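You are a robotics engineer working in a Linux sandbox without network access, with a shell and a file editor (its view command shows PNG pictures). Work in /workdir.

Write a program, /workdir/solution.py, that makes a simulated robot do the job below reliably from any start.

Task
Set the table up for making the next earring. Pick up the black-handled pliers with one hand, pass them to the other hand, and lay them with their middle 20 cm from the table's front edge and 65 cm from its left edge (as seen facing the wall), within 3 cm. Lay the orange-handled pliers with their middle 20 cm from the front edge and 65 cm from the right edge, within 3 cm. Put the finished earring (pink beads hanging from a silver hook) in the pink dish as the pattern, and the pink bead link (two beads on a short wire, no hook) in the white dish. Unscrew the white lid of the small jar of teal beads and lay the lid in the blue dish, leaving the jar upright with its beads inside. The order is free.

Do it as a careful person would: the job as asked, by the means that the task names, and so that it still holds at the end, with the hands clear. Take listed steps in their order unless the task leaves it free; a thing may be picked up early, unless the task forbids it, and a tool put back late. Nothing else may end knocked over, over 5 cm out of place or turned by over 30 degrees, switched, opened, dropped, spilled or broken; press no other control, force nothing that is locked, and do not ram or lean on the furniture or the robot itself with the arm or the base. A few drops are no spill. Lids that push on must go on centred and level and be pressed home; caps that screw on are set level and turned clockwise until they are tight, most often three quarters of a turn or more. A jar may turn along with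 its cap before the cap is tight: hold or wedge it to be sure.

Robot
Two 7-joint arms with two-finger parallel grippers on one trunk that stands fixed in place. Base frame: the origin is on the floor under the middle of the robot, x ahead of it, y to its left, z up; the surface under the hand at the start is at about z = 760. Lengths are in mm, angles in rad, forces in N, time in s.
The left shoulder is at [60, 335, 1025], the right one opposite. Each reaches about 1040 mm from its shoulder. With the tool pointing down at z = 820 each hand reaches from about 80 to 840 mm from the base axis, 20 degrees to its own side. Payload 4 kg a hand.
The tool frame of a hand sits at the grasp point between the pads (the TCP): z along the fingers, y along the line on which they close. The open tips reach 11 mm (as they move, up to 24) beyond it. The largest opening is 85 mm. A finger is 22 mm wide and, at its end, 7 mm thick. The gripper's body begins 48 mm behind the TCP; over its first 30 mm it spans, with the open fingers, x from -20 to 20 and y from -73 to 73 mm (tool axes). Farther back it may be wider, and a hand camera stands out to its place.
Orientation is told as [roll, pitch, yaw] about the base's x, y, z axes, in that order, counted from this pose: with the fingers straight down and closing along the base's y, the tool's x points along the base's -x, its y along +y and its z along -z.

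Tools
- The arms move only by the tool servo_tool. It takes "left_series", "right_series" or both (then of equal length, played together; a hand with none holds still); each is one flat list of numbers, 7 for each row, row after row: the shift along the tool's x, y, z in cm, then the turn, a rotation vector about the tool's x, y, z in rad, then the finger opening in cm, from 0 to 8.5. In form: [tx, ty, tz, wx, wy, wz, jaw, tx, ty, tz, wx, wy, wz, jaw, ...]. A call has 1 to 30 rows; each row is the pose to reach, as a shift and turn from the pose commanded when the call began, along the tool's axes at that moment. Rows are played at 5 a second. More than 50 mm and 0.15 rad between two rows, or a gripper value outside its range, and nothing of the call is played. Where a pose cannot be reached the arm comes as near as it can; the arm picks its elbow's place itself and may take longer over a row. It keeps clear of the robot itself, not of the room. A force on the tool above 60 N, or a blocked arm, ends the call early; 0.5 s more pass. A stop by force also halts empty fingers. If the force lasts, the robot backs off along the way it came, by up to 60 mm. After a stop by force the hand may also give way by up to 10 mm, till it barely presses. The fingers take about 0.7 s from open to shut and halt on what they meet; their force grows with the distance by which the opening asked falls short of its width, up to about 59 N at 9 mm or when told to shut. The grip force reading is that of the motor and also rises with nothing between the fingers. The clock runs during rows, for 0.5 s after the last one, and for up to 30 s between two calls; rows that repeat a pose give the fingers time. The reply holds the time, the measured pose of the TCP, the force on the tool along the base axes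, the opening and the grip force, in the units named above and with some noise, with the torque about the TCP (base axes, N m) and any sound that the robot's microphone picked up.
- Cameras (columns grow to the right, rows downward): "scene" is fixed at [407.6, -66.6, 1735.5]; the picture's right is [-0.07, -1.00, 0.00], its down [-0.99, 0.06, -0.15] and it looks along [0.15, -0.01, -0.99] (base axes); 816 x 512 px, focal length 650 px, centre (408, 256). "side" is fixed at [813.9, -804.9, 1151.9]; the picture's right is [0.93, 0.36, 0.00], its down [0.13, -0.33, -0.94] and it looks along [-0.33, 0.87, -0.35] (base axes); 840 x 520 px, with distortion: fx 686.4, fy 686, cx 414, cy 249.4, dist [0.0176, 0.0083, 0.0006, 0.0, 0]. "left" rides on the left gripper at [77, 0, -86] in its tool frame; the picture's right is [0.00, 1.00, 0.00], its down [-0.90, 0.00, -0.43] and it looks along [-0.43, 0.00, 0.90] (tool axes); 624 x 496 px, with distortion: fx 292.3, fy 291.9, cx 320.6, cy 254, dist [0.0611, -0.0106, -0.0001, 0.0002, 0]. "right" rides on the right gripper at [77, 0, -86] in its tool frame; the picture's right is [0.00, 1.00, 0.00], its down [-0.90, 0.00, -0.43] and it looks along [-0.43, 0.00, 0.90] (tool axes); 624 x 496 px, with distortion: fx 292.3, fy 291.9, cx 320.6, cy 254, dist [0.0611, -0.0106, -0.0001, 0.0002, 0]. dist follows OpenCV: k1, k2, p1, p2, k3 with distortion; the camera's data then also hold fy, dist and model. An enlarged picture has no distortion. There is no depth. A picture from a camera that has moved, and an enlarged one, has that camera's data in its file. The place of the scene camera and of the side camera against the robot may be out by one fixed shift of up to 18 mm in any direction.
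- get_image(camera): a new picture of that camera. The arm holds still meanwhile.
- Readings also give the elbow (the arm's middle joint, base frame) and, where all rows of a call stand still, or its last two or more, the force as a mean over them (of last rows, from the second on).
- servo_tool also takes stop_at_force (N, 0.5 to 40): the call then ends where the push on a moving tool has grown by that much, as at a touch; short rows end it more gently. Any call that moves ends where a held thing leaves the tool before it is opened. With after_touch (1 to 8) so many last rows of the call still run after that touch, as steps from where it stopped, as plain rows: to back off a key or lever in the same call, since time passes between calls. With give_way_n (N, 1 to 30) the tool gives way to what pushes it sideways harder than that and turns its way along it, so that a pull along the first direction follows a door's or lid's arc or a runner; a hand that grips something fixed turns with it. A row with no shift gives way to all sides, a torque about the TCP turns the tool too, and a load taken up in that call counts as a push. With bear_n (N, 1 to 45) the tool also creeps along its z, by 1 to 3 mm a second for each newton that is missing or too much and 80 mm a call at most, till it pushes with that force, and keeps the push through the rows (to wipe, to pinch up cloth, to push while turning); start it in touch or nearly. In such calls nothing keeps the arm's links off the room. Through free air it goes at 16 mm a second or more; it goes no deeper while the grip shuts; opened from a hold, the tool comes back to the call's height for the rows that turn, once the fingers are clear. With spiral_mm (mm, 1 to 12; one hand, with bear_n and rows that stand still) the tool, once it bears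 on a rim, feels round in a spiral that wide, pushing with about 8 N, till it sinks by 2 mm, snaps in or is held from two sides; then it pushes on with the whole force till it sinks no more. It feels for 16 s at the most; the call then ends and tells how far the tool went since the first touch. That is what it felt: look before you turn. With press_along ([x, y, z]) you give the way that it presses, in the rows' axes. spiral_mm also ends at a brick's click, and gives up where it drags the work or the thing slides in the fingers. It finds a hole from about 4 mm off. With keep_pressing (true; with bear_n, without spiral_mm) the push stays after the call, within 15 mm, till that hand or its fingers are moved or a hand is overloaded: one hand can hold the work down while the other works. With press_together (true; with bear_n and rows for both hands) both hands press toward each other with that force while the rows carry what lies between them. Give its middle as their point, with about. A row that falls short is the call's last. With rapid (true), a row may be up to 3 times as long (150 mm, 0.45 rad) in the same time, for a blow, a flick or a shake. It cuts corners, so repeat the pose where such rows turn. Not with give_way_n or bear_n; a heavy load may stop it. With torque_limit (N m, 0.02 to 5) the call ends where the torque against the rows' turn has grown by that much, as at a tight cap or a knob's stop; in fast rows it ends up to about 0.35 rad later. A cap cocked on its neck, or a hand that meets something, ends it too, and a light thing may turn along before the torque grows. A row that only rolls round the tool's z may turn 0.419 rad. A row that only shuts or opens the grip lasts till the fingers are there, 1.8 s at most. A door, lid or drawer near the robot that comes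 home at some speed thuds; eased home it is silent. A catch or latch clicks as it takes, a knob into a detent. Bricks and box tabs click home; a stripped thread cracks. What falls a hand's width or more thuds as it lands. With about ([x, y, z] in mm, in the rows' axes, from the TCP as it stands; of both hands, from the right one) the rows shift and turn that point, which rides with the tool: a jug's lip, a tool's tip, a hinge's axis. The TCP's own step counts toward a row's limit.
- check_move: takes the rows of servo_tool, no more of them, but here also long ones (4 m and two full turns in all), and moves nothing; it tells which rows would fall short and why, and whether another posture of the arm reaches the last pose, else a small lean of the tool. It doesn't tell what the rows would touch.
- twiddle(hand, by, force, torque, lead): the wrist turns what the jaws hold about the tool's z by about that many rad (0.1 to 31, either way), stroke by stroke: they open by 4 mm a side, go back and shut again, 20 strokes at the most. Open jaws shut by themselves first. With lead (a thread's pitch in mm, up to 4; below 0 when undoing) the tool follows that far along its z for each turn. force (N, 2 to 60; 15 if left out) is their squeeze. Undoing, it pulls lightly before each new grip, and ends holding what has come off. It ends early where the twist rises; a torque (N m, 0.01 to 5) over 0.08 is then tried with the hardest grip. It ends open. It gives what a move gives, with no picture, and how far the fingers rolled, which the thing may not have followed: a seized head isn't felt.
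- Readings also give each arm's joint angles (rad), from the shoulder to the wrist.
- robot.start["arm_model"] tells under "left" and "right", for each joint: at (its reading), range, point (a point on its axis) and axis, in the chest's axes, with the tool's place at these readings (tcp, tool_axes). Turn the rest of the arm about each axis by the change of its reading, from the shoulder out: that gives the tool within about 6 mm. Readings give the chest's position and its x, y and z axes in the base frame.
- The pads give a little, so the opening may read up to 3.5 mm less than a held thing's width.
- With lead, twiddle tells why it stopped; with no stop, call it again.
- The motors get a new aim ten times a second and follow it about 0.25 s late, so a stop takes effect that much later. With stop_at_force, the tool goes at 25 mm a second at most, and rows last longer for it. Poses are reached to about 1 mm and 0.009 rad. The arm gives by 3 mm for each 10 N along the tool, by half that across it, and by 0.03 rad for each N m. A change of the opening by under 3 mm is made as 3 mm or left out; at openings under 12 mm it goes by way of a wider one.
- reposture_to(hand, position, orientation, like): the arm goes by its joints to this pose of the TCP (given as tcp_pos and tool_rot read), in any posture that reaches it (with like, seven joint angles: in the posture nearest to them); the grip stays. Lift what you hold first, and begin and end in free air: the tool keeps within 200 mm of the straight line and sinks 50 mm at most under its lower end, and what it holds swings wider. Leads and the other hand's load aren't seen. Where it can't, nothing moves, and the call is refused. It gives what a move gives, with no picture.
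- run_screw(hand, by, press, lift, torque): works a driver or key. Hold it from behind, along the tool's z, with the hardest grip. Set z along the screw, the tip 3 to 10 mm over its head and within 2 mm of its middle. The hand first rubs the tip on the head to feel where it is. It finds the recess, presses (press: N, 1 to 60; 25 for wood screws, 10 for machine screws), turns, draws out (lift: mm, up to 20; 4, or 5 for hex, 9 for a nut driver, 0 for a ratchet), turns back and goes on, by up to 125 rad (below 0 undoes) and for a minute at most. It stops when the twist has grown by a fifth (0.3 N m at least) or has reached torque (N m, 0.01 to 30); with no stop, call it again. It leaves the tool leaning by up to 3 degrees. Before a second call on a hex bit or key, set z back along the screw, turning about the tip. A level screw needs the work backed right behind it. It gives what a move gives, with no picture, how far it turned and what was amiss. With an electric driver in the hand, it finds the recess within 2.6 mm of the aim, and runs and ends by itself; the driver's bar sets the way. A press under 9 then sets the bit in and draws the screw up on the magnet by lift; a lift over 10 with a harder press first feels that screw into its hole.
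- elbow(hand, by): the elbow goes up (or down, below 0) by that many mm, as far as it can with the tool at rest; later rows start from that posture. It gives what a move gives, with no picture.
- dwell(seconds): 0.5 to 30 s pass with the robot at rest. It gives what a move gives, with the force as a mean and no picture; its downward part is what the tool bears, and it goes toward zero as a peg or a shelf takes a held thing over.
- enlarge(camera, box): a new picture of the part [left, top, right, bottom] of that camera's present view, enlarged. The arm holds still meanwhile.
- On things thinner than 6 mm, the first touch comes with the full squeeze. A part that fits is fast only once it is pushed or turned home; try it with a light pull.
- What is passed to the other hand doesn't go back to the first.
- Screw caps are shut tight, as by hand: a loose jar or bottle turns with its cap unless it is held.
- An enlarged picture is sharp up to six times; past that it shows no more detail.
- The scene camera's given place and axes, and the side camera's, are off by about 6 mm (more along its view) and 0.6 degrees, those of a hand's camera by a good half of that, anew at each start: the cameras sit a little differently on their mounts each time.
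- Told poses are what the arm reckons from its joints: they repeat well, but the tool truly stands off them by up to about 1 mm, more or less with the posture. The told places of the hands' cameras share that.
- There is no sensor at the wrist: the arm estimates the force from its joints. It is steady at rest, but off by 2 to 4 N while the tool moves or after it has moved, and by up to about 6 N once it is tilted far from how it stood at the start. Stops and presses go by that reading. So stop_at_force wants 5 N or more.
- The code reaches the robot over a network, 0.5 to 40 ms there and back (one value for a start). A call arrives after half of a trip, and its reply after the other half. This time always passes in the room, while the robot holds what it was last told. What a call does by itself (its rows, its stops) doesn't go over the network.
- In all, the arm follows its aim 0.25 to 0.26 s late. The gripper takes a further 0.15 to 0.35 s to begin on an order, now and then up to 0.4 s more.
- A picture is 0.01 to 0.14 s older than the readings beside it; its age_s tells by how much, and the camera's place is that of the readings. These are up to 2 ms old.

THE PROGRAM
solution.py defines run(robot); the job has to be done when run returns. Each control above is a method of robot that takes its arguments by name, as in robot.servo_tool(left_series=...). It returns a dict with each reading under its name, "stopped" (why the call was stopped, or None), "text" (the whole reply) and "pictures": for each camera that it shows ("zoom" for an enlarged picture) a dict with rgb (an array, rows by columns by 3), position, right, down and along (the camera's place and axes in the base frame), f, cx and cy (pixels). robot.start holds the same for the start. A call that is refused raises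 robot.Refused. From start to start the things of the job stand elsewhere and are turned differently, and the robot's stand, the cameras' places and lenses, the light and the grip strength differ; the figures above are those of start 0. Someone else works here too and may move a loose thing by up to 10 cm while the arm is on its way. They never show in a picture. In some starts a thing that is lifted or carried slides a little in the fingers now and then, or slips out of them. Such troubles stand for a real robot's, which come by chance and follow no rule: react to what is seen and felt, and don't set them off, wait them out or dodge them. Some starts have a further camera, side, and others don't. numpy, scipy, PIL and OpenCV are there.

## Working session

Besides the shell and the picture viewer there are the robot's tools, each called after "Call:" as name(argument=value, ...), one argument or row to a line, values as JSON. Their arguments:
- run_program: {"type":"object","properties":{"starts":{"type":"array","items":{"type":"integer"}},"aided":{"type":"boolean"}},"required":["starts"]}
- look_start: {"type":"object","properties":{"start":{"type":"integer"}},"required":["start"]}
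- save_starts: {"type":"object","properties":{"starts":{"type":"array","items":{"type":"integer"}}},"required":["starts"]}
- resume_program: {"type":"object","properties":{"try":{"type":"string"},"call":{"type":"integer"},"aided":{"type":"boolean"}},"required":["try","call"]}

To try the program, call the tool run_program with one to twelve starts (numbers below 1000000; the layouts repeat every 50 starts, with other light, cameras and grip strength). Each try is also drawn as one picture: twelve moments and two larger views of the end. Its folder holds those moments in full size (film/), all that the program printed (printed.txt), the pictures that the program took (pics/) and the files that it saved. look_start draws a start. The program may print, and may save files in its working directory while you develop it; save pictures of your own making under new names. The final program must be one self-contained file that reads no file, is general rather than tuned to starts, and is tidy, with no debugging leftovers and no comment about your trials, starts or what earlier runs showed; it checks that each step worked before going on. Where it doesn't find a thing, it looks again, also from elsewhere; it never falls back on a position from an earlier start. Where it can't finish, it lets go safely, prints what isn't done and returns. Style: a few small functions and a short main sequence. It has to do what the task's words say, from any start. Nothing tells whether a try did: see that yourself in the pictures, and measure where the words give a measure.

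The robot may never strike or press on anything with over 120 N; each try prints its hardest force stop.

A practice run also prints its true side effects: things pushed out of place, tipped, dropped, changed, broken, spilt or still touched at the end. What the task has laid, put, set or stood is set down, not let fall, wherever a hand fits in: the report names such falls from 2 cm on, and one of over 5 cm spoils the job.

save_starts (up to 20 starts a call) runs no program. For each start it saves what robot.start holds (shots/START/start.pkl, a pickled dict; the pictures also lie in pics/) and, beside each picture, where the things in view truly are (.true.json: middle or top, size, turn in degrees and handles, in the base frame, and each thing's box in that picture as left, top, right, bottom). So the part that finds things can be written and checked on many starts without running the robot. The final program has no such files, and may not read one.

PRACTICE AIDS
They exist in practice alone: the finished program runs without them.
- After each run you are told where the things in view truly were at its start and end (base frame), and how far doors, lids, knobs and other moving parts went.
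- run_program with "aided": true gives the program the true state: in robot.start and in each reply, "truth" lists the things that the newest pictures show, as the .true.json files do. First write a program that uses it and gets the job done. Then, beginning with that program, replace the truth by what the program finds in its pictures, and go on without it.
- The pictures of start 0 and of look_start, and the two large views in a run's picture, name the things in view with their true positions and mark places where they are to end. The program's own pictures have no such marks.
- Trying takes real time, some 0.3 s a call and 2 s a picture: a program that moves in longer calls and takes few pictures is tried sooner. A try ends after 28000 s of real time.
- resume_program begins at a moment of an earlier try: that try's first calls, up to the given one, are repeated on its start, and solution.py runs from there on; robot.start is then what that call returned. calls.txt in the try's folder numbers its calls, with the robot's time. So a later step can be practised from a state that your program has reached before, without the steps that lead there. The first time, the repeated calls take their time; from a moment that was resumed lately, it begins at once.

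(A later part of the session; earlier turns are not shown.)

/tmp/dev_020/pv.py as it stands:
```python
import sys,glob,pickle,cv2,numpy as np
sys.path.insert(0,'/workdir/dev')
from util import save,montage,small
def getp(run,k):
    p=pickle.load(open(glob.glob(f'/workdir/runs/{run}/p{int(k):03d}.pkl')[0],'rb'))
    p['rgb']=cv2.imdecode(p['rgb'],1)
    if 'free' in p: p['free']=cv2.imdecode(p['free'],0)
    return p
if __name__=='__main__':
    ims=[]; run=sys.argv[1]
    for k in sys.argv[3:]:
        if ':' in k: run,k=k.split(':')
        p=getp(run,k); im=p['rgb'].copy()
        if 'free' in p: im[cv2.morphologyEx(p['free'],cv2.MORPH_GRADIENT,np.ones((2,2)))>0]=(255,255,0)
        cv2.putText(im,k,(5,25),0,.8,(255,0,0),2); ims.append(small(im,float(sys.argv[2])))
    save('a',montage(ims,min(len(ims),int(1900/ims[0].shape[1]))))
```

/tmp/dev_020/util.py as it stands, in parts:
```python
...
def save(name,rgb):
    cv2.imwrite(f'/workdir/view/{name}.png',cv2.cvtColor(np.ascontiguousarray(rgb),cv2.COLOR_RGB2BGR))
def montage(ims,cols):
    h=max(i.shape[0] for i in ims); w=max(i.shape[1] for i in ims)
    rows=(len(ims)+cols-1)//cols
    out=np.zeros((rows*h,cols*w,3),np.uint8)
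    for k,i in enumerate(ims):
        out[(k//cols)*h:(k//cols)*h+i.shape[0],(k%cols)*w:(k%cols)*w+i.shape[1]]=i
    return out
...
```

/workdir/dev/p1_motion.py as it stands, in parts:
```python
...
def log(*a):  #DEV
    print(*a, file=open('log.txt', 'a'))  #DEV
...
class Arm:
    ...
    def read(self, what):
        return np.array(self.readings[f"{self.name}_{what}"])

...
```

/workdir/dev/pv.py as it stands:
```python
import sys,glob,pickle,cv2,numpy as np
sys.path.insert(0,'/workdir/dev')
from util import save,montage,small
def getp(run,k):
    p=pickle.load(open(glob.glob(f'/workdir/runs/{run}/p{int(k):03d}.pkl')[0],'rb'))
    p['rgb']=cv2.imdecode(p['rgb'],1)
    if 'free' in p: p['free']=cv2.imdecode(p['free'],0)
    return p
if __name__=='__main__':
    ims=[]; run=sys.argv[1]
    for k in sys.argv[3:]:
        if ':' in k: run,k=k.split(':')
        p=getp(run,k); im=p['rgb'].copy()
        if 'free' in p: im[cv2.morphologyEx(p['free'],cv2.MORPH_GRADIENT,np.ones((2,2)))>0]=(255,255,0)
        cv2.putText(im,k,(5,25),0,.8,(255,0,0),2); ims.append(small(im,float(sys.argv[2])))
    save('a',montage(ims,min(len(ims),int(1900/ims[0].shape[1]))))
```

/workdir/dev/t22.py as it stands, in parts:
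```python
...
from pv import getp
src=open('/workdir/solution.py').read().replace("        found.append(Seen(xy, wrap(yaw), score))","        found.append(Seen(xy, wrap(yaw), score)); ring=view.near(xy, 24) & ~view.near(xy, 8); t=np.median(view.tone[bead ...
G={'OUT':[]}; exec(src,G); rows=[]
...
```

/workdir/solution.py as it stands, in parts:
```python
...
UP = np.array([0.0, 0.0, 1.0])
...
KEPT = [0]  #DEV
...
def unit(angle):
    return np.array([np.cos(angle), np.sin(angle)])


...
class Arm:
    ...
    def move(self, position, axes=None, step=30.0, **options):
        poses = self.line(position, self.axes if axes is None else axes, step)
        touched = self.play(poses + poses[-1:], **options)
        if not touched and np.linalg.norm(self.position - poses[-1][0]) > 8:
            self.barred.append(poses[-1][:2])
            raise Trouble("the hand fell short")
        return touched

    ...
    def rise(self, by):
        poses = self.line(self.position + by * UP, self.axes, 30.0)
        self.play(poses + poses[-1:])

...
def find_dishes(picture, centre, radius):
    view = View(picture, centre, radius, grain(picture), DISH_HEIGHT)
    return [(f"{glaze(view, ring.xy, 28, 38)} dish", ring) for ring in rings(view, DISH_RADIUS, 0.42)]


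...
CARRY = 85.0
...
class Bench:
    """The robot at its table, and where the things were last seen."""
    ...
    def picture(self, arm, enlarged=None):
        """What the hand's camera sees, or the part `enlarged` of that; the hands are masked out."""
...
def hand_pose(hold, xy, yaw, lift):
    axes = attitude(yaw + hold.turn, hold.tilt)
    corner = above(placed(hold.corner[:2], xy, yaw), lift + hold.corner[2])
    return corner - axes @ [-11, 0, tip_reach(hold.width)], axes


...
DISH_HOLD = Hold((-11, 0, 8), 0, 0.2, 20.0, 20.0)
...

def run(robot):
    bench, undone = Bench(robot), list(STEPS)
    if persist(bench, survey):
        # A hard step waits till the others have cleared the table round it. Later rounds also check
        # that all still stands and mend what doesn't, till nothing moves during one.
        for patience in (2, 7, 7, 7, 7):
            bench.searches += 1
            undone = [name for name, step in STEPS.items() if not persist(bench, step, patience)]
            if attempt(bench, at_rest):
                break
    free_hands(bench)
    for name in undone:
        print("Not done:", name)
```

```bash
cd /workdir; sed -n '/===== pass and lay/,/===== put the earring/p' runs/046_start4201/log.txt | grep -v "^pic\|^check" | cut -c1-175 | sed 's/ T \[[^]]*\]//' | head -150
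```

```text
===== pass and lay the black pliers
   184.8 right [ 428.3 -470.  1041.9] [-1.7  0.   1.9] [-69.  25.  -0.] F [-1.   1.2 -1.6] jaw 85.2 0.0 [ 0.45  1.02 -1.34]  
   187.7 left [406.3 181.5 870.1] [-0.4 -0.7  0.1] [57. 20.  0.] F [-0.5  0.8 -2. ] jaw 85.2 0.0 [ 0.84  0.98 -2.38]  
glance left [452. 250.] [('blue dish', [435.5, 247.9], 0.64)]
plan 0.22 left [-11   0   8] [ 0.   0.2 20.  20. ] [435.5 247.9] 30
   189.6 left [371.1 211.6 869.7] [ 0.2  1.  -0.3] [30. 11.  0.] F [-0.5 -0.1 -0.1] jaw 85.2 0.1 [ 0.82  0.74 -1.83]  
glance left [435. 248.] [('blue dish', [434.9, 248.7], 0.65)]
spot blue dish [([434.9, 248.7], 0, 0.65)]
plan 0.20 left [-11   0   8] [ 0.   0.2 20.  20. ] [434.9 248.7] 30
   191.7 left [430.9 246.5 879.2] [0.3 0.3 0.4] [30. 11.  0.] F [ 0.9 -0.9 -1. ] jaw 19.6 0.1 [ 0.8   0.79 -1.61]  
   192.9 left [429.8 245.3 823.6] [-0.8 -0.9 -0.2] [30. 12.  0.] F [ 1.1  0.2 -0.6] jaw 19.6 0.1 [ 1.    0.66 -1.81]  
   195.6 left [431.1 246.4 794.1] [0.5 0.2 0.3] [30. 12.  0.] F [0.  1.1 0.1] jaw 19.6 0.0 [ 1.13  0.6  -1.94]  
   199.1 left [387.8 218.7 794.1] [ 0.3 -0.   0.3] [30. 12.  0.] F [ 1.   0.7 -0.3] jaw 19.6 0.1 [ 1.17  0.57 -2.13]  
   200.0 left [392.4 224.  794. ] [-0.1 -0.2  0.2] [30. 12.  0.] F [ 0.7  0.1 -1.5] jaw 19.6 0.0 [ 1.16  0.57 -2.1 ]  
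   201.4 left [391.8 224.4 879.1] [-0.6  0.4  0.1] [30. 12.  0.] F [ 1.3 -0.2 -1.3] jaw 19.6 0.0 [ 0.78  0.76 -1.72]  
   202.9 left [389.5 181.2 869.9] [ 0.2 -0.3 -0.1] [56. 20. -0.] F [ 0.  -1.1 -0.5] jaw 85.2 0.0 [ 0.8   0.93 -2.38]  
glance left [435. 249.] [('blue dish', [415.0, 199.6], 0.66)]
spot blue dish [([415.0, 199.6], 0, 0.66)]
plan 0.26 left [-11   0   8] [ 0.   0.2 20.  20. ] [415.  199.6] 285
   207.7 left [396.4 272.4 870.1] [0.7 0.7 0.1] [-75.  12.  -0.] F [ 1.6  1.4 -1.1] jaw 85.2 0.0 [0.94 0.94 0.26]  
glance left [415. 200.] [('blue dish', [415.0, 199.5], 0.66)]
spot blue dish [([415.0, 199.5], 0, 0.66)]
plan 0.21 left [-11   0   8] [ 0.   0.2 20.  20. ] [415.  199.5] 285
   209.9 left [412.7 203.6 878.6] [-1.  -0.8 -0.2] [-75.  11.   0.] F [-0.8  1.9 -1.9] jaw 20.0 0.0 [0.91 0.93 0.14]  
   211.0 left [413.2 204.8 823.5] [-0.5  0.4 -0.3] [-75.  11.   0.] F [ 0.7 -0.4 -1.3] jaw 20.0 0.0 [1.08 0.8  0.04]  
   213.7 left [413.5 204.5 793.9] [-0.2  0.1  0.1] [-75.  11.   0.] F [-0.4  2.  -2. ] jaw 20.0 0.0 [ 1.19  0.74 -0.04]  
   216.1 left [406.5 232.1 794.2] [ 0.3 -0.1  0.4] [-75.  11.   0.] F [ 0.2  1.6 -0.2] jaw 20.0 0.1 [1.18 0.73 0.02]  
   217.0 left [409.5 221.7 792.8] [ 0.5  0.1 -1. ] [-75.  11.   0.] F [-0.1  0.4 -1.1] jaw 20.0 0.0 [1.18 0.73 0.  ]  
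   218.3 left [409.2 221.5 879.1] [-0.3 -0.2  1.3] [-75.  11.   0.] F [ 1.2  0.7 -1.2] jaw 20.0 0.0 [0.91 0.92 0.18]  
   222.4 left [360.5 139.5 869.2] [ 0.   0.2 -0.8] [48. 20.  0.] F [ 1.7  0.6 -1. ] jaw 84.8 0.0 [ 0.79  0.93 -2.39]  
glance left [415. 200.] [('blue dish', [410.7, 215.0], 0.64)]
spot blue dish [([410.7, 215.0], 0, 0.64)]
   225.5 left [678.1 133.  867.6] [ 0.  -1.2 -2.4] [-18.  20.  -0.] F [ 0.9  1.1 -0.7] jaw 84.8 0.0 [ 1.13  0.97 -0.72]  
glance left [755. 109.] []
spot black pliers [([760.9, 118.5], 24, 0.93)]
plan 0.55 right [-69.9  44.8  -0. ] [-0.13  0.75 10.   26.  ] [760.9 118.5] 24
   229.6 left [ 430.7  570.4 1042. ] [0.7 0.4 2. ] [69. 25.  0.] F [ 0.4  0.9 -0.3] jaw 84.8 0.1 [ 0.67  1.04 -1.29]  
   233.5 right [541.4  90.  870.2] [ 0.3 -0.1  0.2] [17. 43. -0.] F [ 0.1 -0.4 -1.9] jaw 85.2 0.2 [ 1.57  0.4  -2.06]  
glance right [761. 118.] []
spot black pliers [([759.6, 119.0], 24, 0.83)]
plan 0.35 right [-69.9  44.8  -0. ] [-0.13  0.75 10.   26.  ] [759.6 119. ] 24
   235.6 right [669.9 128.8 870.4] [ 0.5 -0.4  0.1] [16. 43.  0.] F [-0.5  1.1 -2.2] jaw 26.4 0.1 [ 1.2   0.45 -1.46]  
   236.5 right [669.8 129.9 825.1] [0.4 0.7 0.3] [16. 43.  0.] F [ 0.3  0.9 -1.7] jaw 26.4 0.1 [ 1.33  0.38 -1.64]  
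   240.4 right [668.5 129.4 785.1] [-0.9  0.2  6. ] [17. 43.  0.] F [0.  0.5 0.6] jaw 26.4 0.3 [ 1.44  0.31 -1.82] stopped in row 17 (right hand): the fo
   241.3 right [668.4 129.2 785.8] [-0.1 -0.2 -0.1] [16. 43.  0.] F [ 0.4  0.4 -0.7] jaw 26.4 0.0 [ 1.44  0.31 -1.81]  
   243.2 right [668.5 129.3 785.9] [0.1 0.1 0.1] [16. 43.  0.] F [ 0.1  0.8 -0.6] jaw 9.6 37.5 [ 1.44  0.3  -1.81]  
   244.6 right [668.4 128.8 871.2] [-0.1 -0.5  0.3] [16. 43.  0.] F [ 0.1  0.  -2.7] jaw 9.6 37.8 [ 1.21  0.45 -1.46]  
   246.8 right [416.1 165.8 870.4] [-0.6  0.2  0.1] [23. 43. -0.] F [ 0.9  0.6 -2.7] jaw 9.6 37.6 [ 1.52  0.55 -2.14]  
   251.8 left [531.9 269.6 964.8] [ 1.   0.5 -0.6] [-94.  36.   0.] F [ 2.9  2.8 -2.9] jaw 84.8 0.0 [0.67 1.32 1.04]  
   253.1 left [544.3 227.5 955.4] [-0.3 -0.6  0.4] [-115.   37.   -0.] F [ 3.7  3.  -2.6] jaw 84.8 0.0 [0.67 1.58 1.35]  
in hand [ 2.9 -6.8] -6.0 0.8606671762822113
   254.7 left [497.8 128.2 907.7] [-0.3  0.6 -0.7] [-122.   37.   -0.] F [ 1.3  2.9 -1.2] jaw 32.0 0.1 [0.72 1.4  1.24]  
   257.7 left [490.9 115.6 868.6] [-0.  -0.4  0.6] [-122.   37.   -0.] F [ 2.   2.  -2.2] jaw 32.0 0.1 [0.76 1.31 1.23]  
   259.4 left [490.8 115.8 868.6] [-0.1  0.2  0. ] [-122.   37.   -0.] F [ 0.7  2.7 -2.5] jaw 11.2 54.5 [0.77 1.31 1.23]  
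   261.1 right [417.  165.3 870.2] [0. 0. 0.] [23. 43. -0.] F [ 0.2  1.5 -1. ] jaw 26.4 0.1 [ 1.52  0.55 -2.14]  
   262.4 right [372.7 147.1 921.4] [-0.   0.1  0.2] [23. 43. -0.] F [ 0.2  1.  -2.1] jaw 26.4 0.1 [ 1.34  0.63 -2.  ]  
plan 6.73 left [-39.9 -33.9  -3. ] [ 3.74  0.65 10.   19.  ] [466.4 236.1] -90
   267.4 right [ 430.8 -470.6 1038. ] [ 0.8 -0.6 -2. ] [-69.  25.   0.] F [-0.4  1.3 -1. ] jaw 85.2 0.0 [ 0.43  1.   -1.31]  
   271.3 left [502.7 172.9 872.9] [ 0.3  0.5 -0.1] [124.  37.  -0.] F [ 1.4  1.4 -2.1] jaw 11.2 54.7 [1.02 2.05 3.07]  
glance left [466. 236.] [('blue dish', [411.5, 215.8], 0.67)]
plan 5.44 left [-39.9 -33.9  -3. ] [ 3.74  0.65 10.   19.  ] [466.4 231.7] -90
   273.9 left [435.4 266.3 870.5] [-0.4 -0.4 -0.5] [124.  37.   0.] F [ 1.9  0.5 -3.6] jaw 11.2 54.6 [0.96 1.91 2.91]  
TROUBLE there is no room to lay it like this
plan 0.10 left [-39.9 -33.9  -3. ] [ 3.74  0.65 10.   19.  ] [492.1 177.8] 75
   280.9 left [472.1 250.2 872.9] [-0.   0.8  0. ] [-78.  37.  -0.] F [-0.2  2.1 -2.1] jaw 11.2 54.3 [0.09 0.55 1.4 ]  
   281.9 left [474.2 248.6 873.6] [ 0.4 -0.   0.6] [-71.  37.   0.] F [ 3.2  2.9 -2.7] jaw 11.2 53.8 [0.05 0.43 1.34]  
glance left [492. 178.] []
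plan 0.08 left [-39.9 -33.9  -3. ] [ 3.74  0.65 10.   19.  ] [492.1 177.8] 75
   285.0 left [513.  135.5 871.1] [ 0.3 -0.6  0.1] [-71.  37.  -0.] F [-0.1  4.2 -2.9] jaw 11.2 53.9 [0.   0.3  1.14]  
   285.9 left [513.  136.5 825.8] [ 0.3  0.4 -0.2] [-71.  37.   0.] F [ 1.5  1.8 -1.2] jaw 11.2 54.8 [0.05 0.19 1.17]  
   289.6 left [512.4 135.5 786.1] [-0.3 -0.6  5.8] [-71.  37.   0.] F [ 0.7  3.5 -0.2] jaw 11.2 54.7 [0.08 0.1  1.19] stopped in row 16 (left hand): the 
   290.5 left [512.3 135.4 786.9] [-0.1 -0.1  0.2] [-71.  37.   0.] F [ 0.6  3.4 -1.8] jaw 11.2 54.7 [0.08 0.1  1.19]  
   292.0 left [512.3 135.4 786.9] [0. 0. 0.] [-71.  37.   0.] F [ 0.6  3.3 -1.2] jaw 18.8 0.0 [0.08 0.1  1.19]  
   293.4 left [511.4 135.9 871.6] [-0.9  0.5 -0.3] [-71.  37.   0.] F [ 1.   2.3 -1.8] jaw 18.8 0.1 [0.02 0.3  1.12]  
   298.1 left [ 429.7  569.7 1039.8] [-0.3 -0.3 -0.2] [69. 25.  0.] F [1.6 0.8 0.9] jaw 84.8 0.0 [ 0.37  0.9  -1.01]  
   301.4 left [414.1 157.2 869.9] [ 0.7 -0.4 -0.1] [15. 20.  0.] F [2.  1.3 0.8] jaw 84.8 0.0 [ 0.72  0.5  -1.57]  
glance left [492. 178.] [('blue dish', [411.0, 215.0], 0.56)]
spot black pliers [([490.0, 177.6], 76, 0.95)]
pliers off by 120.81489566414695
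   303.8 left [407.5 183.1 870.6] [0.8 0.9 0.6] [56. 20.  0.] F [ 1.2 -0.3 -1.4] jaw 84.8 0.0 [ 0.49  0.77 -2.03]  
glance left [452. 250.] [('blue dish', [410.9, 215.3], 0.65)]
   306.0 left [411.9 157.3 869.7] [ 0.6 -0.2 -0.3] [14. 20.  0.] F [-0.4  0.9 -1.3] jaw 84.8 0.0 [ 0.72  0.49 -1.55]  
glance left [490. 178.] [('blue dish', [411.8, 214.7], 0.57)]
spot black pliers [([490.1, 177.4], 76, 0.95)]
plan 0.67 left [-59.1  43.3  -0. ] [-0.37  0.3  10.   26.  ] [490.1 177.4] 76
   308.5 left [390.3  68.2 870.4] [-0.9 -0.2  0.4] [55. 17. -0.] F [ 0.9 -0.1  0.7] jaw 84.8 0.0 [ 0.41  0.91 -2.12]  
glance left [490. 177.] [('blue dish', [410.8, 214.6], 0.48)]
spot black pliers [([489.3, 177.1], 77, 0.95)]
plan 0.62 left [-59.1  43.3  -0. ] [-0.37  0.3  10.   26.  ] [489.3 177.1] 77
   310.7 left [435.5 132.6 871.2] [ 0.1  0.2 -0.3] [55. 17. -0.] F [ 0.9  0.  -1.4] jaw 26.4 0.0 [ 0.42  0.84 -1.96]  
   311.6 left [435.  132.8 826.6] [-0.4  0.4  0.6] [55. 17.  0.] F [ 3.2  0.7 -1.7] jaw 26.4 0.0 [ 0.46  0.72 -2.02]  
   315.0 left [435.5 132.  785.9] [ 0.1 -0.4  5.6] [55. 17.  0.] F [ 1.6 -1.5  0.9] jaw 26.4 0.0 [ 0.48  0.62 -2.07] stopped in row 14 (left hand): the f
   315.9 left [435.6 132.1 787. ] [0.1 0.1 0.3] [55. 17. -0.] F [ 1.4 -0.7 -0.5] jaw 26.4 0.0 [ 0.48  0.62 -2.07]  
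   317.7 left [435.6 132.  787.1] [ 0.  -0.1  0.1] [55. 17. -0.] F [ 1.6 -1.  -0.5] jaw 10.0 38.6 [ 0.48  0.62 -2.07]  
   319.0 left [435.9 131.9 871.9] [ 0.3 -0.1 -0.2] [55. 17. -0.] F [ 0.7  0.4 -2.5] jaw 10.0 39.0 [ 0.41  0.84 -1.95]  
plan 1.79 left [-59.1  43.3  -0. ] [-0.37  0.3  10.   19.  ] [466.4 236.1] -90
   324.9 left [532.7 355.7 870.8] [0.1 0.6 0.7] [-104.   17.   -0.] F [ 0.1  0.5 -1.4] jaw 10.0 38.7 [0.67 1.22 1.39]  
   325.9 left [537.  364.7 870.1] [ 0.  -0.5  0.1] [-111.   18.   -0.] F [ 0.3  1.4 -1.4] jaw 10.0 38.6 [0.68 1.29 1.53]  
glance left [466. 236.] []
plan 1.67 left [-59.1  43.3  -0. ] [-0.37  0.3  10.   19.  ] [466.4 236.1] -90
   328.2 left [508.4 292.1 871.6] [-0.1  0.   0.1] [-111.   17.    0.] F [ 3.   1.4 -3.3] jaw 10.0 38.9 [0.67 1.18 1.36]  
   329.1 left [508.6 291.4 825.7] [ 0.1 -0.7 -0.8] [-111.   17.    0.] F [ 1.6  0.5 -2.1] jaw 10.0 39.0 [0.73 1.09 1.35]  
   332.6 left [508.8 292.8 788. ] [0.3 0.7 7.2] [-111.   17.    0.] F [1.4 1.3 1. ] jaw 10.0 38.6 [0.78 1.01 1.34] stopped in row 15 (left hand): the for
   333.5 left [508.7 292.7 788.8] [-0.1 -0.1  0.2] [-111.   17.    0.] F [ 2.3  1.5 -0.3] jaw 10.0 38.2 [0.78 1.01 1.34]  
   335.0 left [508.7 292.7 788.8] [0. 0. 0.] [-111.   17.    0.] F [2.  1.5 0.4] jaw 18.8 0.1 [0.78 1.01 1.34]  
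   336.4 left [508.3 292.9 873.9] [-0.4  0.2  0.1] [-111.   17.    0.] F [ 1.5  1.1 -1.2] jaw 18.8 0.1 [0.65 1.17 1.38]  
   341.3 left [424.3 174.5 870. ] [ 0.6 -0.4 -0.2] [48. 20. -0.] F [ 1.4  1.6 -3.1] jaw 84.8 0.0 [ 0.37  0.68 -1.75]  
   342.2 left [419.5 169.6 869. ] [-0.4  0.1 -1. ] [55. 20. -0.] F [ 0.3 -0.6 -0.8] jaw 84.8 0.1 [ 0.33  0.73 -1.85]  
glance left [466. 236.] [('blue dish', [411.1, 215.7], 0.67)]
spot black pliers [([462.1, 236.6], -94, 0.95)]
pliers off by 22.52618976185251
===== unscrew the lid and lay it in the blue dish
   343.9 left [359.3 153.8 870.9] [0.4 0.3 0.9] [50. 20.  0.] F [ 2.  -0.1 -0.5] jaw 84.8 0.1 [ 0.37  0.71 -1.95]  
glance left [411. 216.] [('blue dish', [411.1, 215.0], 0.64)]
spot blue dish [([411.1, 215.0], 0, 0.64)]
   349.0 left [452.2  45.5 869.5] [-0.3  0.2 -0.5] [-80.  43.  -0.] F [ 1.6  2.8 -0.9] jaw 84.8 0.0 [ 1.58 -1.19 -0.66]  
glance left [476. -96.] [('white dish', [572.1, -14.5], 0.68), ('pink dish', [521.4, -198.6], 0.57)]
spot jar [([480.4, -91.0], 0, 0.69)]
plan 0.35 left [-5.5  0.   2. ] [ 0.    0.95 46.   66.  ] [480.4 -91. ] -90
   350.9 left [480.6  57.7 870. ] [ 0.2 -0.6  0. ] [-90.  43.   0.] F [ 1.2  2.2 -1.5] jaw 84.8 0.1 [ 1.71 -1.32 -0.64]  
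glance left [480. -91.] [('white dish', [572.1, -14.5], 0.66), ('pink dish', [520.5, -198.3], 0.61)]
spot jar [([480.3, -91.2], 0, 0.7)]
plan 0.34 left [-5.5  0.   2. ] [ 0.    0.95 46.   66.  ] [480.3 -91.2] -90
   353.4 left [479.6 -75.2 869.1] [-0.7 -0.6  0.6] [-90.  54.   0.] F [ 2.2  2.9 -4.1] jaw 66.0 0.1 [ 1.43 -1.3  -0.66]  
   358.2 left [481.1 -74.3 783.8] [0.8 0.3 0.3] [-90.  54.   0.] F [ 1.9  5.5 -1.9] jaw 66.0 0.1 [ 1.29 -1.32 -0.5 ]  
   360.6 left [481.1 -74.3 783.8] [0. 0. 0.] [-90.  54.   0.] F [ 2.   4.8 -2.5] jaw 46.0 66.9 [ 1.3  -1.32 -0.5 ]  
   366.2 right [ 480.5 -207.9  918.9] [ 0.2 -0.1 -0.1] [90. 34.  0.] F [ 0.4  0.6 -1.1] jaw 85.2 0.0 [-0.82  1.11  2.26]  
   367.0 right [ 480.1 -208.1  919.7] [-0.2 -0.3  0.7] [90. 34. -1.] F [-0.2  1.1 -1.1] jaw 85.2 0.2 [-0.84  1.09  2.27]  
lid [(array([0.3, 2.2]), np.float32(0.50705755))]
   368.8 right [477.6 -93.3 870.3] [-0.5  0.3 -0.9] [61. 34.  1.] F [-0.4 -0.5 -1.1] jaw 57.2 0.1 [-1.42  0.51  2.12]  
   371.3 right [478.1 -93.8 836.2] [-0.  -0.2  0. ] [61. 34.  0.] F [ 0.6  1.  -0.1] jaw 57.2 0.0 [-1.63  0.5   2.36]  
   373.5 right [478.4 -94.1 836.5] [ 0.3 -0.3  0.3] [61. 34.  0.] F [ 0.3  0.5 -0.1] jaw 44.0 66.5 [-1.64  0.5   2.36]  
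   375.8 right [483.3 -94.3 837.1] [-0.1 -0.2  0.6] [119.  34.   0.] F [-0.7 -0.2  1.5] jaw 44.0 66.5 [-0.74  1.14  2.4 ]  
   377.8 right [483.3 -93.6 841.2] [ 0.   0.7 -9.9] [119.  34.   0.] F [-0.2 -1.1 -3.2] jaw 44.0 66.1 [-0.74  1.14  2.38] stopped in row 7 (right hand): 
   379.3 right [483.3 -93.7 841.1] [ 0.  -0.1 -0.1] [119.  34.  -0.] F [-1.   0.5 -1.2] jaw 56.8 0.0 [-0.74  1.14  2.4 ]  
   381.8 right [477.7 -93.4 836.4] [-0.4  0.2  0.2] [61. 34.  0.] F [-0.4  1.4 -0.9] jaw 56.8 0.1 [-1.64  0.47  2.37]  
   384.0 right [478.6 -93.7 836. ] [ 0.9 -0.3 -0.4] [61. 34.  0.] F [ 1.2  0.9 -1.4] jaw 44.4 66.3 [-1.64  0.47  2.37]  
   386.4 right [483.1 -94.2 836.2] [-0.5 -0.5  0.2] [119.  34.  -0.] F [-0.6  0.2 -1.5] jaw 44.4 66.6 [-0.73  1.12  2.39]  
   388.4 right [483.6 -93.9 841.3] [ 0.5  0.3 -8.9] [118.  34.   0.] F [-0.8 -0.9 -2.9] jaw 44.4 67.1 [-0.73  1.13  2.37] stopped in row 8 (right hand): 
   389.9 right [482.7 -93.1 841.1] [-0.9  0.8 -0.2] [119.  35.  -0.] F [ 0.1  0.  -2.1] jaw 57.2 0.0 [-0.73  1.13  2.38]  
   392.5 right [478.  -94.1 837.1] [-0.1 -0.5  0.5] [61. 34. -0.] F [-0.1  1.3 -1.5] jaw 57.2 0.1 [-1.65  0.45  2.38]  
   394.8 right [478.7 -94.3 836.5] [ 0.7 -0.2 -0.6] [61. 34. -0.] F [-0.1  0.7 -0.4] jaw 44.4 66.7 [-1.66  0.45  2.39]  
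   397.1 right [483.6 -94.6 836.8] [-0.1 -0.3  0.3] [119.  34.   0.] F [-0.4  1.7 -0.7] jaw 44.4 66.3 [-0.73  1.13  2.39]  
   398.9 right [483.8 -94.3 841.2] [ 0.2  0.3 -9.6] [118.  34.   0.] F [ 0.9  0.  -2.3] jaw 44.4 67.0 [-0.72  1.13  2.37] stopped in row 6 (right hand): 
   400.6 right [483.4 -94.  841.2] [-0.4  0.3  0. ] [118.  35.   0.] F [ 0.7 -0.7 -1.7] jaw 57.2 0.0 [-0.73  1.14  2.37]  
   403.1 right [478.1 -93.7 837.2] [-0.  -0.1  0.2] [61. 34.  0.] F [-0.5  0.3 -2.7] jaw 57.2 0.1 [-1.64  0.45  2.38]  
   405.4 right [478.6 -94.2 836.9] [ 0.5 -0.5 -0.3] [62. 34. -0.] F [ 0.9 -1.3 -1.6] jaw 44.4 66.7 [-1.65  0.45  2.4 ]  
   407.7 right [483.6 -94.7 837.4] [ 0.  -0.5  0.5] [118.  34.   0.] F [1.  0.2 0.9] jaw 44.4 66.8 [-0.73  1.13  2.38]  
   409.9 right [484.2 -94.8 843.1] [ 0.6 -0.1 -8.3] [119.  34.   0.] F [ 2.6 -1.7 -0.9] jaw 44.4 66.8 [-0.72  1.14  2.37] stopped in row 9 (right hand): 
   411.4 right [483.5 -93.9 842.8] [-0.7  0.9 -0.3] [119.  34.  -0.] F [ 0.4  0.2 -1.8] jaw 56.8 0.0 [-0.72  1.13  2.37]  
```

```bash
cd /workdir; ls runs/046_start4201/film; sed -n '/===== pass and lay/,/spot black/p' runs/046_start4201/log.txt | grep "^pic" | tr '\n' ' '; python - <<'E'
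import glob,re,numpy as np
# every slide in the logged runs: where the dish was meant to go and where it was next seen
for d in sorted(glob.glob('runs/0[34]*_*')):
    try: L=open(d+'/log.txt').read().splitlines()
    except: continue
    i=0
    while i<len(L):
        if L[i].startswith('plan') and '[-11   0   8]' in L[i]:
            m=re.findall(r'\[([^\]]*)\]',L[i]); xy=np.array(m[2].split(),float); yaw=float(L[i].split()[-1])
            j=i+1; P=[]
            while j<len(L) and not L[j].startswith(('plan','pic','TROUBLE')):
                mm=re.match(r'\s+([\d.]+) (left|right) \[([^\]]*)\]',L[j])
                if mm: P.append(np.array(mm.group(3).split(),float))
                j+=1
            low=[p for p in P if p[2]<800]
            if len(low)==3:
                s=[l for l in L[j:j+8] if l.startswith('spot')]
                mm=s and re.search(r'\[\(\[([^\]]*)\]',s[0])
                if mm:
                    new=np.array(mm.group(1).split(','),float); sh=(low[2]-low[0])[:2]
                    fw=np.cos(np.radians(yaw)-np.arctan2(sh[1],sh[0]))
                    print(d[5:], 'fwd' if fw>0 else 'back', round(np.linalg.norm(sh)), 'err',(new-xy-sh).round(), end=' | ')
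            i=j
        else: i+=1
E
```

```text
00_0s.png
01_25s.png
02_43s.png
03_86s.png
04_110s.png
05_137s.png
06_170s.png
07_214s.png
08_267s.png
09_351s.png
10_445s.png
11_513s.png
pic 38 pic 39 pic 40 pic 41 pic 42 pic 43 pic 69 034_start2001 back 45 err [ 2. -1.] | 034_start2029 fwd 16 err [-0.  6.] | 037_start3001 back 45 err [3. 0.] | 037_start3019 fwd 44 err [-0.  6.] | 037_start3026 fwd 44 err [-5.  1.] | 038_start3110 back 44 err [2. 0.] | 038_start3114 fwd 22 err [ 4. -2.] | 038_start3124 fwd 44 err [-3. -6.] | 038_start3135 fwd 44 err [-5.  3.] | 040_start41 fwd 44 err [-2.  4.] | 040_start43 fwd 33 err [-2. -5.] | 044_start4026 fwd 44 err [-7.  0.] | 044_start4041 fwd 44 err [-3.  4.] | 044_start4043 fwd 32 err [-3. -4.] | 046_start4200 back 38 err [1. 0.] | 046_start4201 back 45 err [ 19. -27.] | 046_start4201 back 18 err [-0. -2.] | 046_start4204 back 16 err [-0.  1.] | 046_start4211 back 27 err [ 1. -2.] | 046_start4213 fwd 27 err [-1. -5.] | 046_start4215 back 43 err [1. 1.] | 046_start4217 back 44 err [-1.  2.] | 046_start4219 fwd 44 err [-6.  2.] | 046_start4222 back 44 err [ 2. -1.] | 
```

```bash
cd /workdir/dev; python pv.py 046_start4201 0.75 38 39 40 41
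```

```text
(no output)
```

View /workdir/view/a.png

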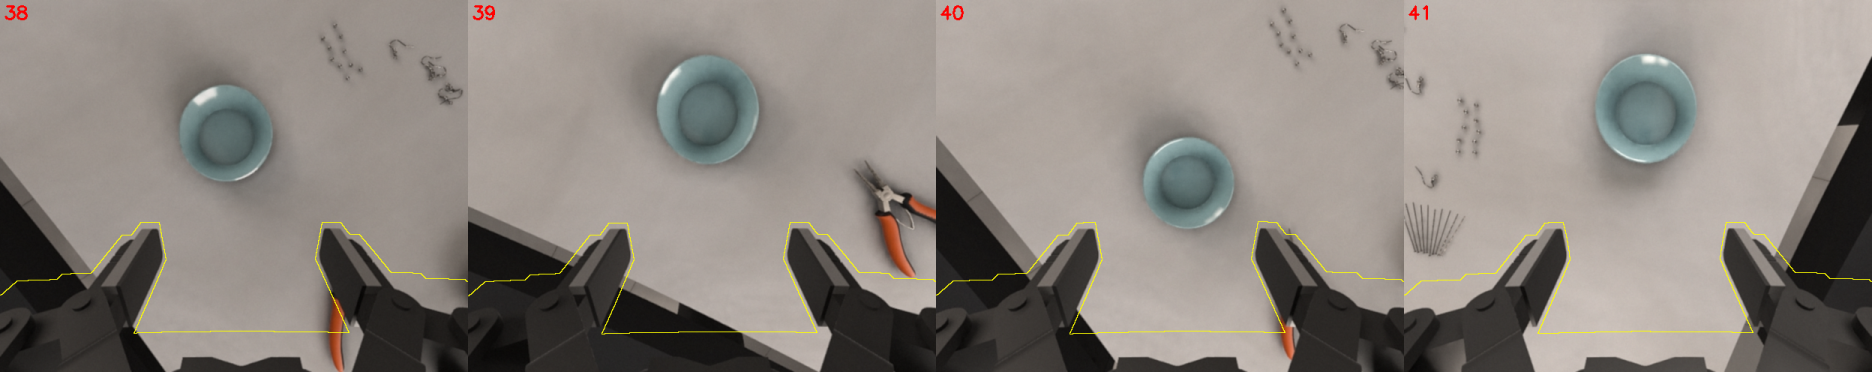

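```bash
cd /workdir; python - <<'E'
import glob,re,numpy as np,ast
n=0
for d in sorted(glob.glob('runs/0[1-4]*_*')):
    try: L=open(d+'/log.txt').read().splitlines()
    except: continue
    n+=1
    pos={}; slid=-99; t=0; sec=''
    for i,l in enumerate(L):
        mm=re.match(r'\s+([\d.]+) (left|right) \[([^\]]*)\]',l)
        if mm: t=float(mm.group(1))
        if l.startswith('====='): sec=l[6:24]
        if l.startswith('plan') and '[-11   0   8]' in l: slid=i
        if l.startswith('spot') and ('dish' in l or 'jar' in l):
            name=l[5:l.index('[')].strip()
            mm=re.search(r'\[\(\[([^\]]*)\]',l)
            if not mm: continue
            xy=np.array(mm.group(1).split(','),float)
            if name in pos and np.linalg.norm(xy-pos[name][0])>14 and not (slid>pos[name][1]-30):
                print(d[5:],sec,name,pos[name][0],xy,round(np.linalg.norm(xy-pos[name][0])),'t',pos[name][2],t)
            pos[name]=(xy,i,t)
print(n)
E
echo; grep -B14 -A12 "closed on nothing" runs/044_start4007/log.txt | grep "^spot\|^plan\|TROUBLE\|=====" | cut -c1-150
```

```text
234

spot orange pliers [([651.7, 57.3], 86, 0.89)]
plan 0.64 right [-54.3  23.8  -0. ] [-0.36  0.55 10.   26.  ] [651.7  57.3] 86
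spot orange pliers [([651.9, 58.8], 86, 0.87)]
plan 0.58 right [-54.3  23.8  -0. ] [-0.36  0.55 10.   26.  ] [651.9  58.8] 86
TROUBLE the fingers closed on nothing
spot orange pliers [([620.5, 106.5], 115, 0.9)]
plan 0.79 left [-48.7 -21.7  -0. ] [ 3.5   0.55 10.   26.  ] [620.5 106.5] 115
```

```bash
cd /workdir; awk '$2+0>=187 && $2+0<=203' runs/046_start4201/calls.txt | tr '\n' ';'; cp solution.py dev/dev_046.py; python - <<'E'
s=open('/workdir/solution.py').read()
i=s.index('def run(robot):')
s=s[:i]+'''def run(robot):
    bench = Bench(robot)
    arm = bench.arms[0]
    def shot(tag):
        p = bench.picture(arm)
        print(tag, KEPT[0], arm.position, [(n, s.xy.round(1).tolist(), round(float(s.score), 2)) for n, s in find_dishes(p, np.array([435., 249.]), 150)])
    arm.jaw = 20.0
    position, axes = hand_pose(DISH_HOLD, np.array([434.9, 248.7]), np.radians(30), 0.0)
    shot('hover')
    arm.move(position + 30 * UP); shot('over')
    arm.move(position, step=3, stop_at_force=6); shot('in')
    way = np.radians(210)
    arm.move(position + [*(55 * unit(way)), 0], step=4); shot('pushed')
    arm.move(position + [*(44 * unit(way)), 0]); shot('back')
    arm.rise(CARRY); shot('up')
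'''
open('/workdir/solution.py','w').write(s)
E
```

```text
151 187.7 s servo_tool;152 187.7 s get_image;153 188.1 s check_move;154 189.6 s servo_tool;155 189.6 s check_move;156 189.6 s get_image;157 190.1 s check_move;158 191.7 s servo_tool;159 191.8 s check_move;160 192.9 s servo_tool;161 195.6 s servo_tool;162 199.1 s servo_tool;163 200.0 s servo_tool;164 201.4 s servo_tool;165 201.4 s check_move;166 202.9 s servo_tool;167 202.9 s get_image;
```

Call:
resume_program(
  try="046_start4201",
  call=158,
)

```text
start 4201: the program ran to its end; ended at 202 s after 11 calls; force stops 0; side effects: none; picture: runs/047_start4201/film.png
truly, at the start (base frame, mm): flat-nose pliers middle [739.0, 86.0, 765.0], turned -90.0 degrees; work table top [650.0, 150.0, 760.0], turned -90.0 degrees; round-nose pliers middle [658.0, 74.0, 766.0], turned -90.0 degrees; bead earring middle [813.0, 112.0, 761.0], turned 107.0 degrees; sorting dish middle [521.0, -198.0, 772.0], turned 88.0 degrees; bead link middle [694.0, 246.0, 763.0], turned 114.0 degrees; sorting dish middle [573.0, -14.0, 772.0], turned 175.0 degrees; teal bead jar middle [480.0, -90.0, 789.0], turned -90.0 degrees; sorting dish middle [435.0, 249.0, 772.0], turned -96.0 degrees; jar lid middle [480.0, -90.0, 815.0], turned -90.0 degrees; steel bangle middle [650.0, -185.0, 762.0], turned -90.0 degrees; brass bangle middle [620.0, -270.0, 762.0], turned -90.0 degrees; sponge middle [580.0, -380.0, 776.0]; gift box lid middle [770.0, -210.0, 781.0], turned -90.0 degrees; gift box middle [770.0, -210.0, 773.0], turned -90.0 degrees; round-nose pliers handle middle [632.0, 70.0, 766.0], turned to -0.0 degrees (shut 0.0, open 15.0)
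truly, at the end (base frame, mm): flat-nose pliers middle [739.0, 86.0, 765.0], turned -90.0 degrees; work table top [650.0, 150.0, 760.0], turned -90.0 degrees; round-nose pliers middle [458.0, 45.0, 766.0], turned -103.0 degrees; bead earring middle [516.0, -206.0, 765.0], turned -160.0 degrees; sorting dish middle [521.0, -198.0, 772.0], turned 88.0 degrees; bead link middle [572.0, -14.0, 767.0], turned 43.0 degrees; sorting dish middle [573.0, -14.0, 772.0], turned 175.0 degrees; teal bead jar middle [480.0, -90.0, 789.0], turned -90.0 degrees; sorting dish middle [415.0, 200.0, 772.0], turned -53.0 degrees; spacer bead middle [551.0, 253.0, 762.0], turned -39.0 degrees; spacer bead middle [555.0, 232.0, 762.0], turned -20.0 degrees; spacer bead middle [554.0, 244.0, 762.0], turned -131.0 degrees; spacer bead middle [554.0, 262.0, 762.0], turned 156.0 degrees; spacer bead middle [563.0, 239.0, 762.0], turned -146.0 degrees; spacer bead middle [568.0, 232.0, 762.0], turned 55.0 degrees; round-nose pliers handle middle [432.0, 47.0, 766.0], turned to -0.0 degrees (shut 0.0, open 15.0)
truly, parts that move: round-nose pliers handle turns from 0 (shut) to 15 (open) degrees: -0 at the start, -0 to -0 on the way, -0 at the end; kitchen scale tare button slides from 0 (shut) to 2 (open) mm: -0 at the start, -0 to -0 on the way, -0 at the end; cleaner start key slides from 0 (shut) to 2 (open) mm: -0 at the start, -0 to -0 on the way, -0 at the end; flat-nose pliers handle turns from 0 (shut) to 24 (open) degrees: -0 at the start, -0 to -0 on the way, -0 at the end; bead drop turns from -125 (shut) to 125 (open) degrees: -101.7 at the start, -125 to -101.7 on the way, -124.7 at the end
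hover 1 [430.6 246.4 879. ] [('blue dish', [436.1, 249.3], 0.44)]
over 2 [430.9 244.9 823.7] []
in 3 [430.  246.5 794.3] []
pushed 4 [388.2 218.8 794. ] []
back 5 [392.3 224.  793.7] []
up 6 [392.1 224.4 878.2] [('blue dish', [416.9, 200.4], 0.49)]
```

```bash
cd /workdir/dev; python - <<'E'
from pv import *
ims=[]
for k in range(1,7):
    p=getp('047_start4201',k); im=p['rgb'].copy()
    cv2.putText(im,str(k),(5,25),0,.8,(255,0,0),2); ims.append(im)
save('a',montage(ims,3))
E
```

```text
(no output)
```

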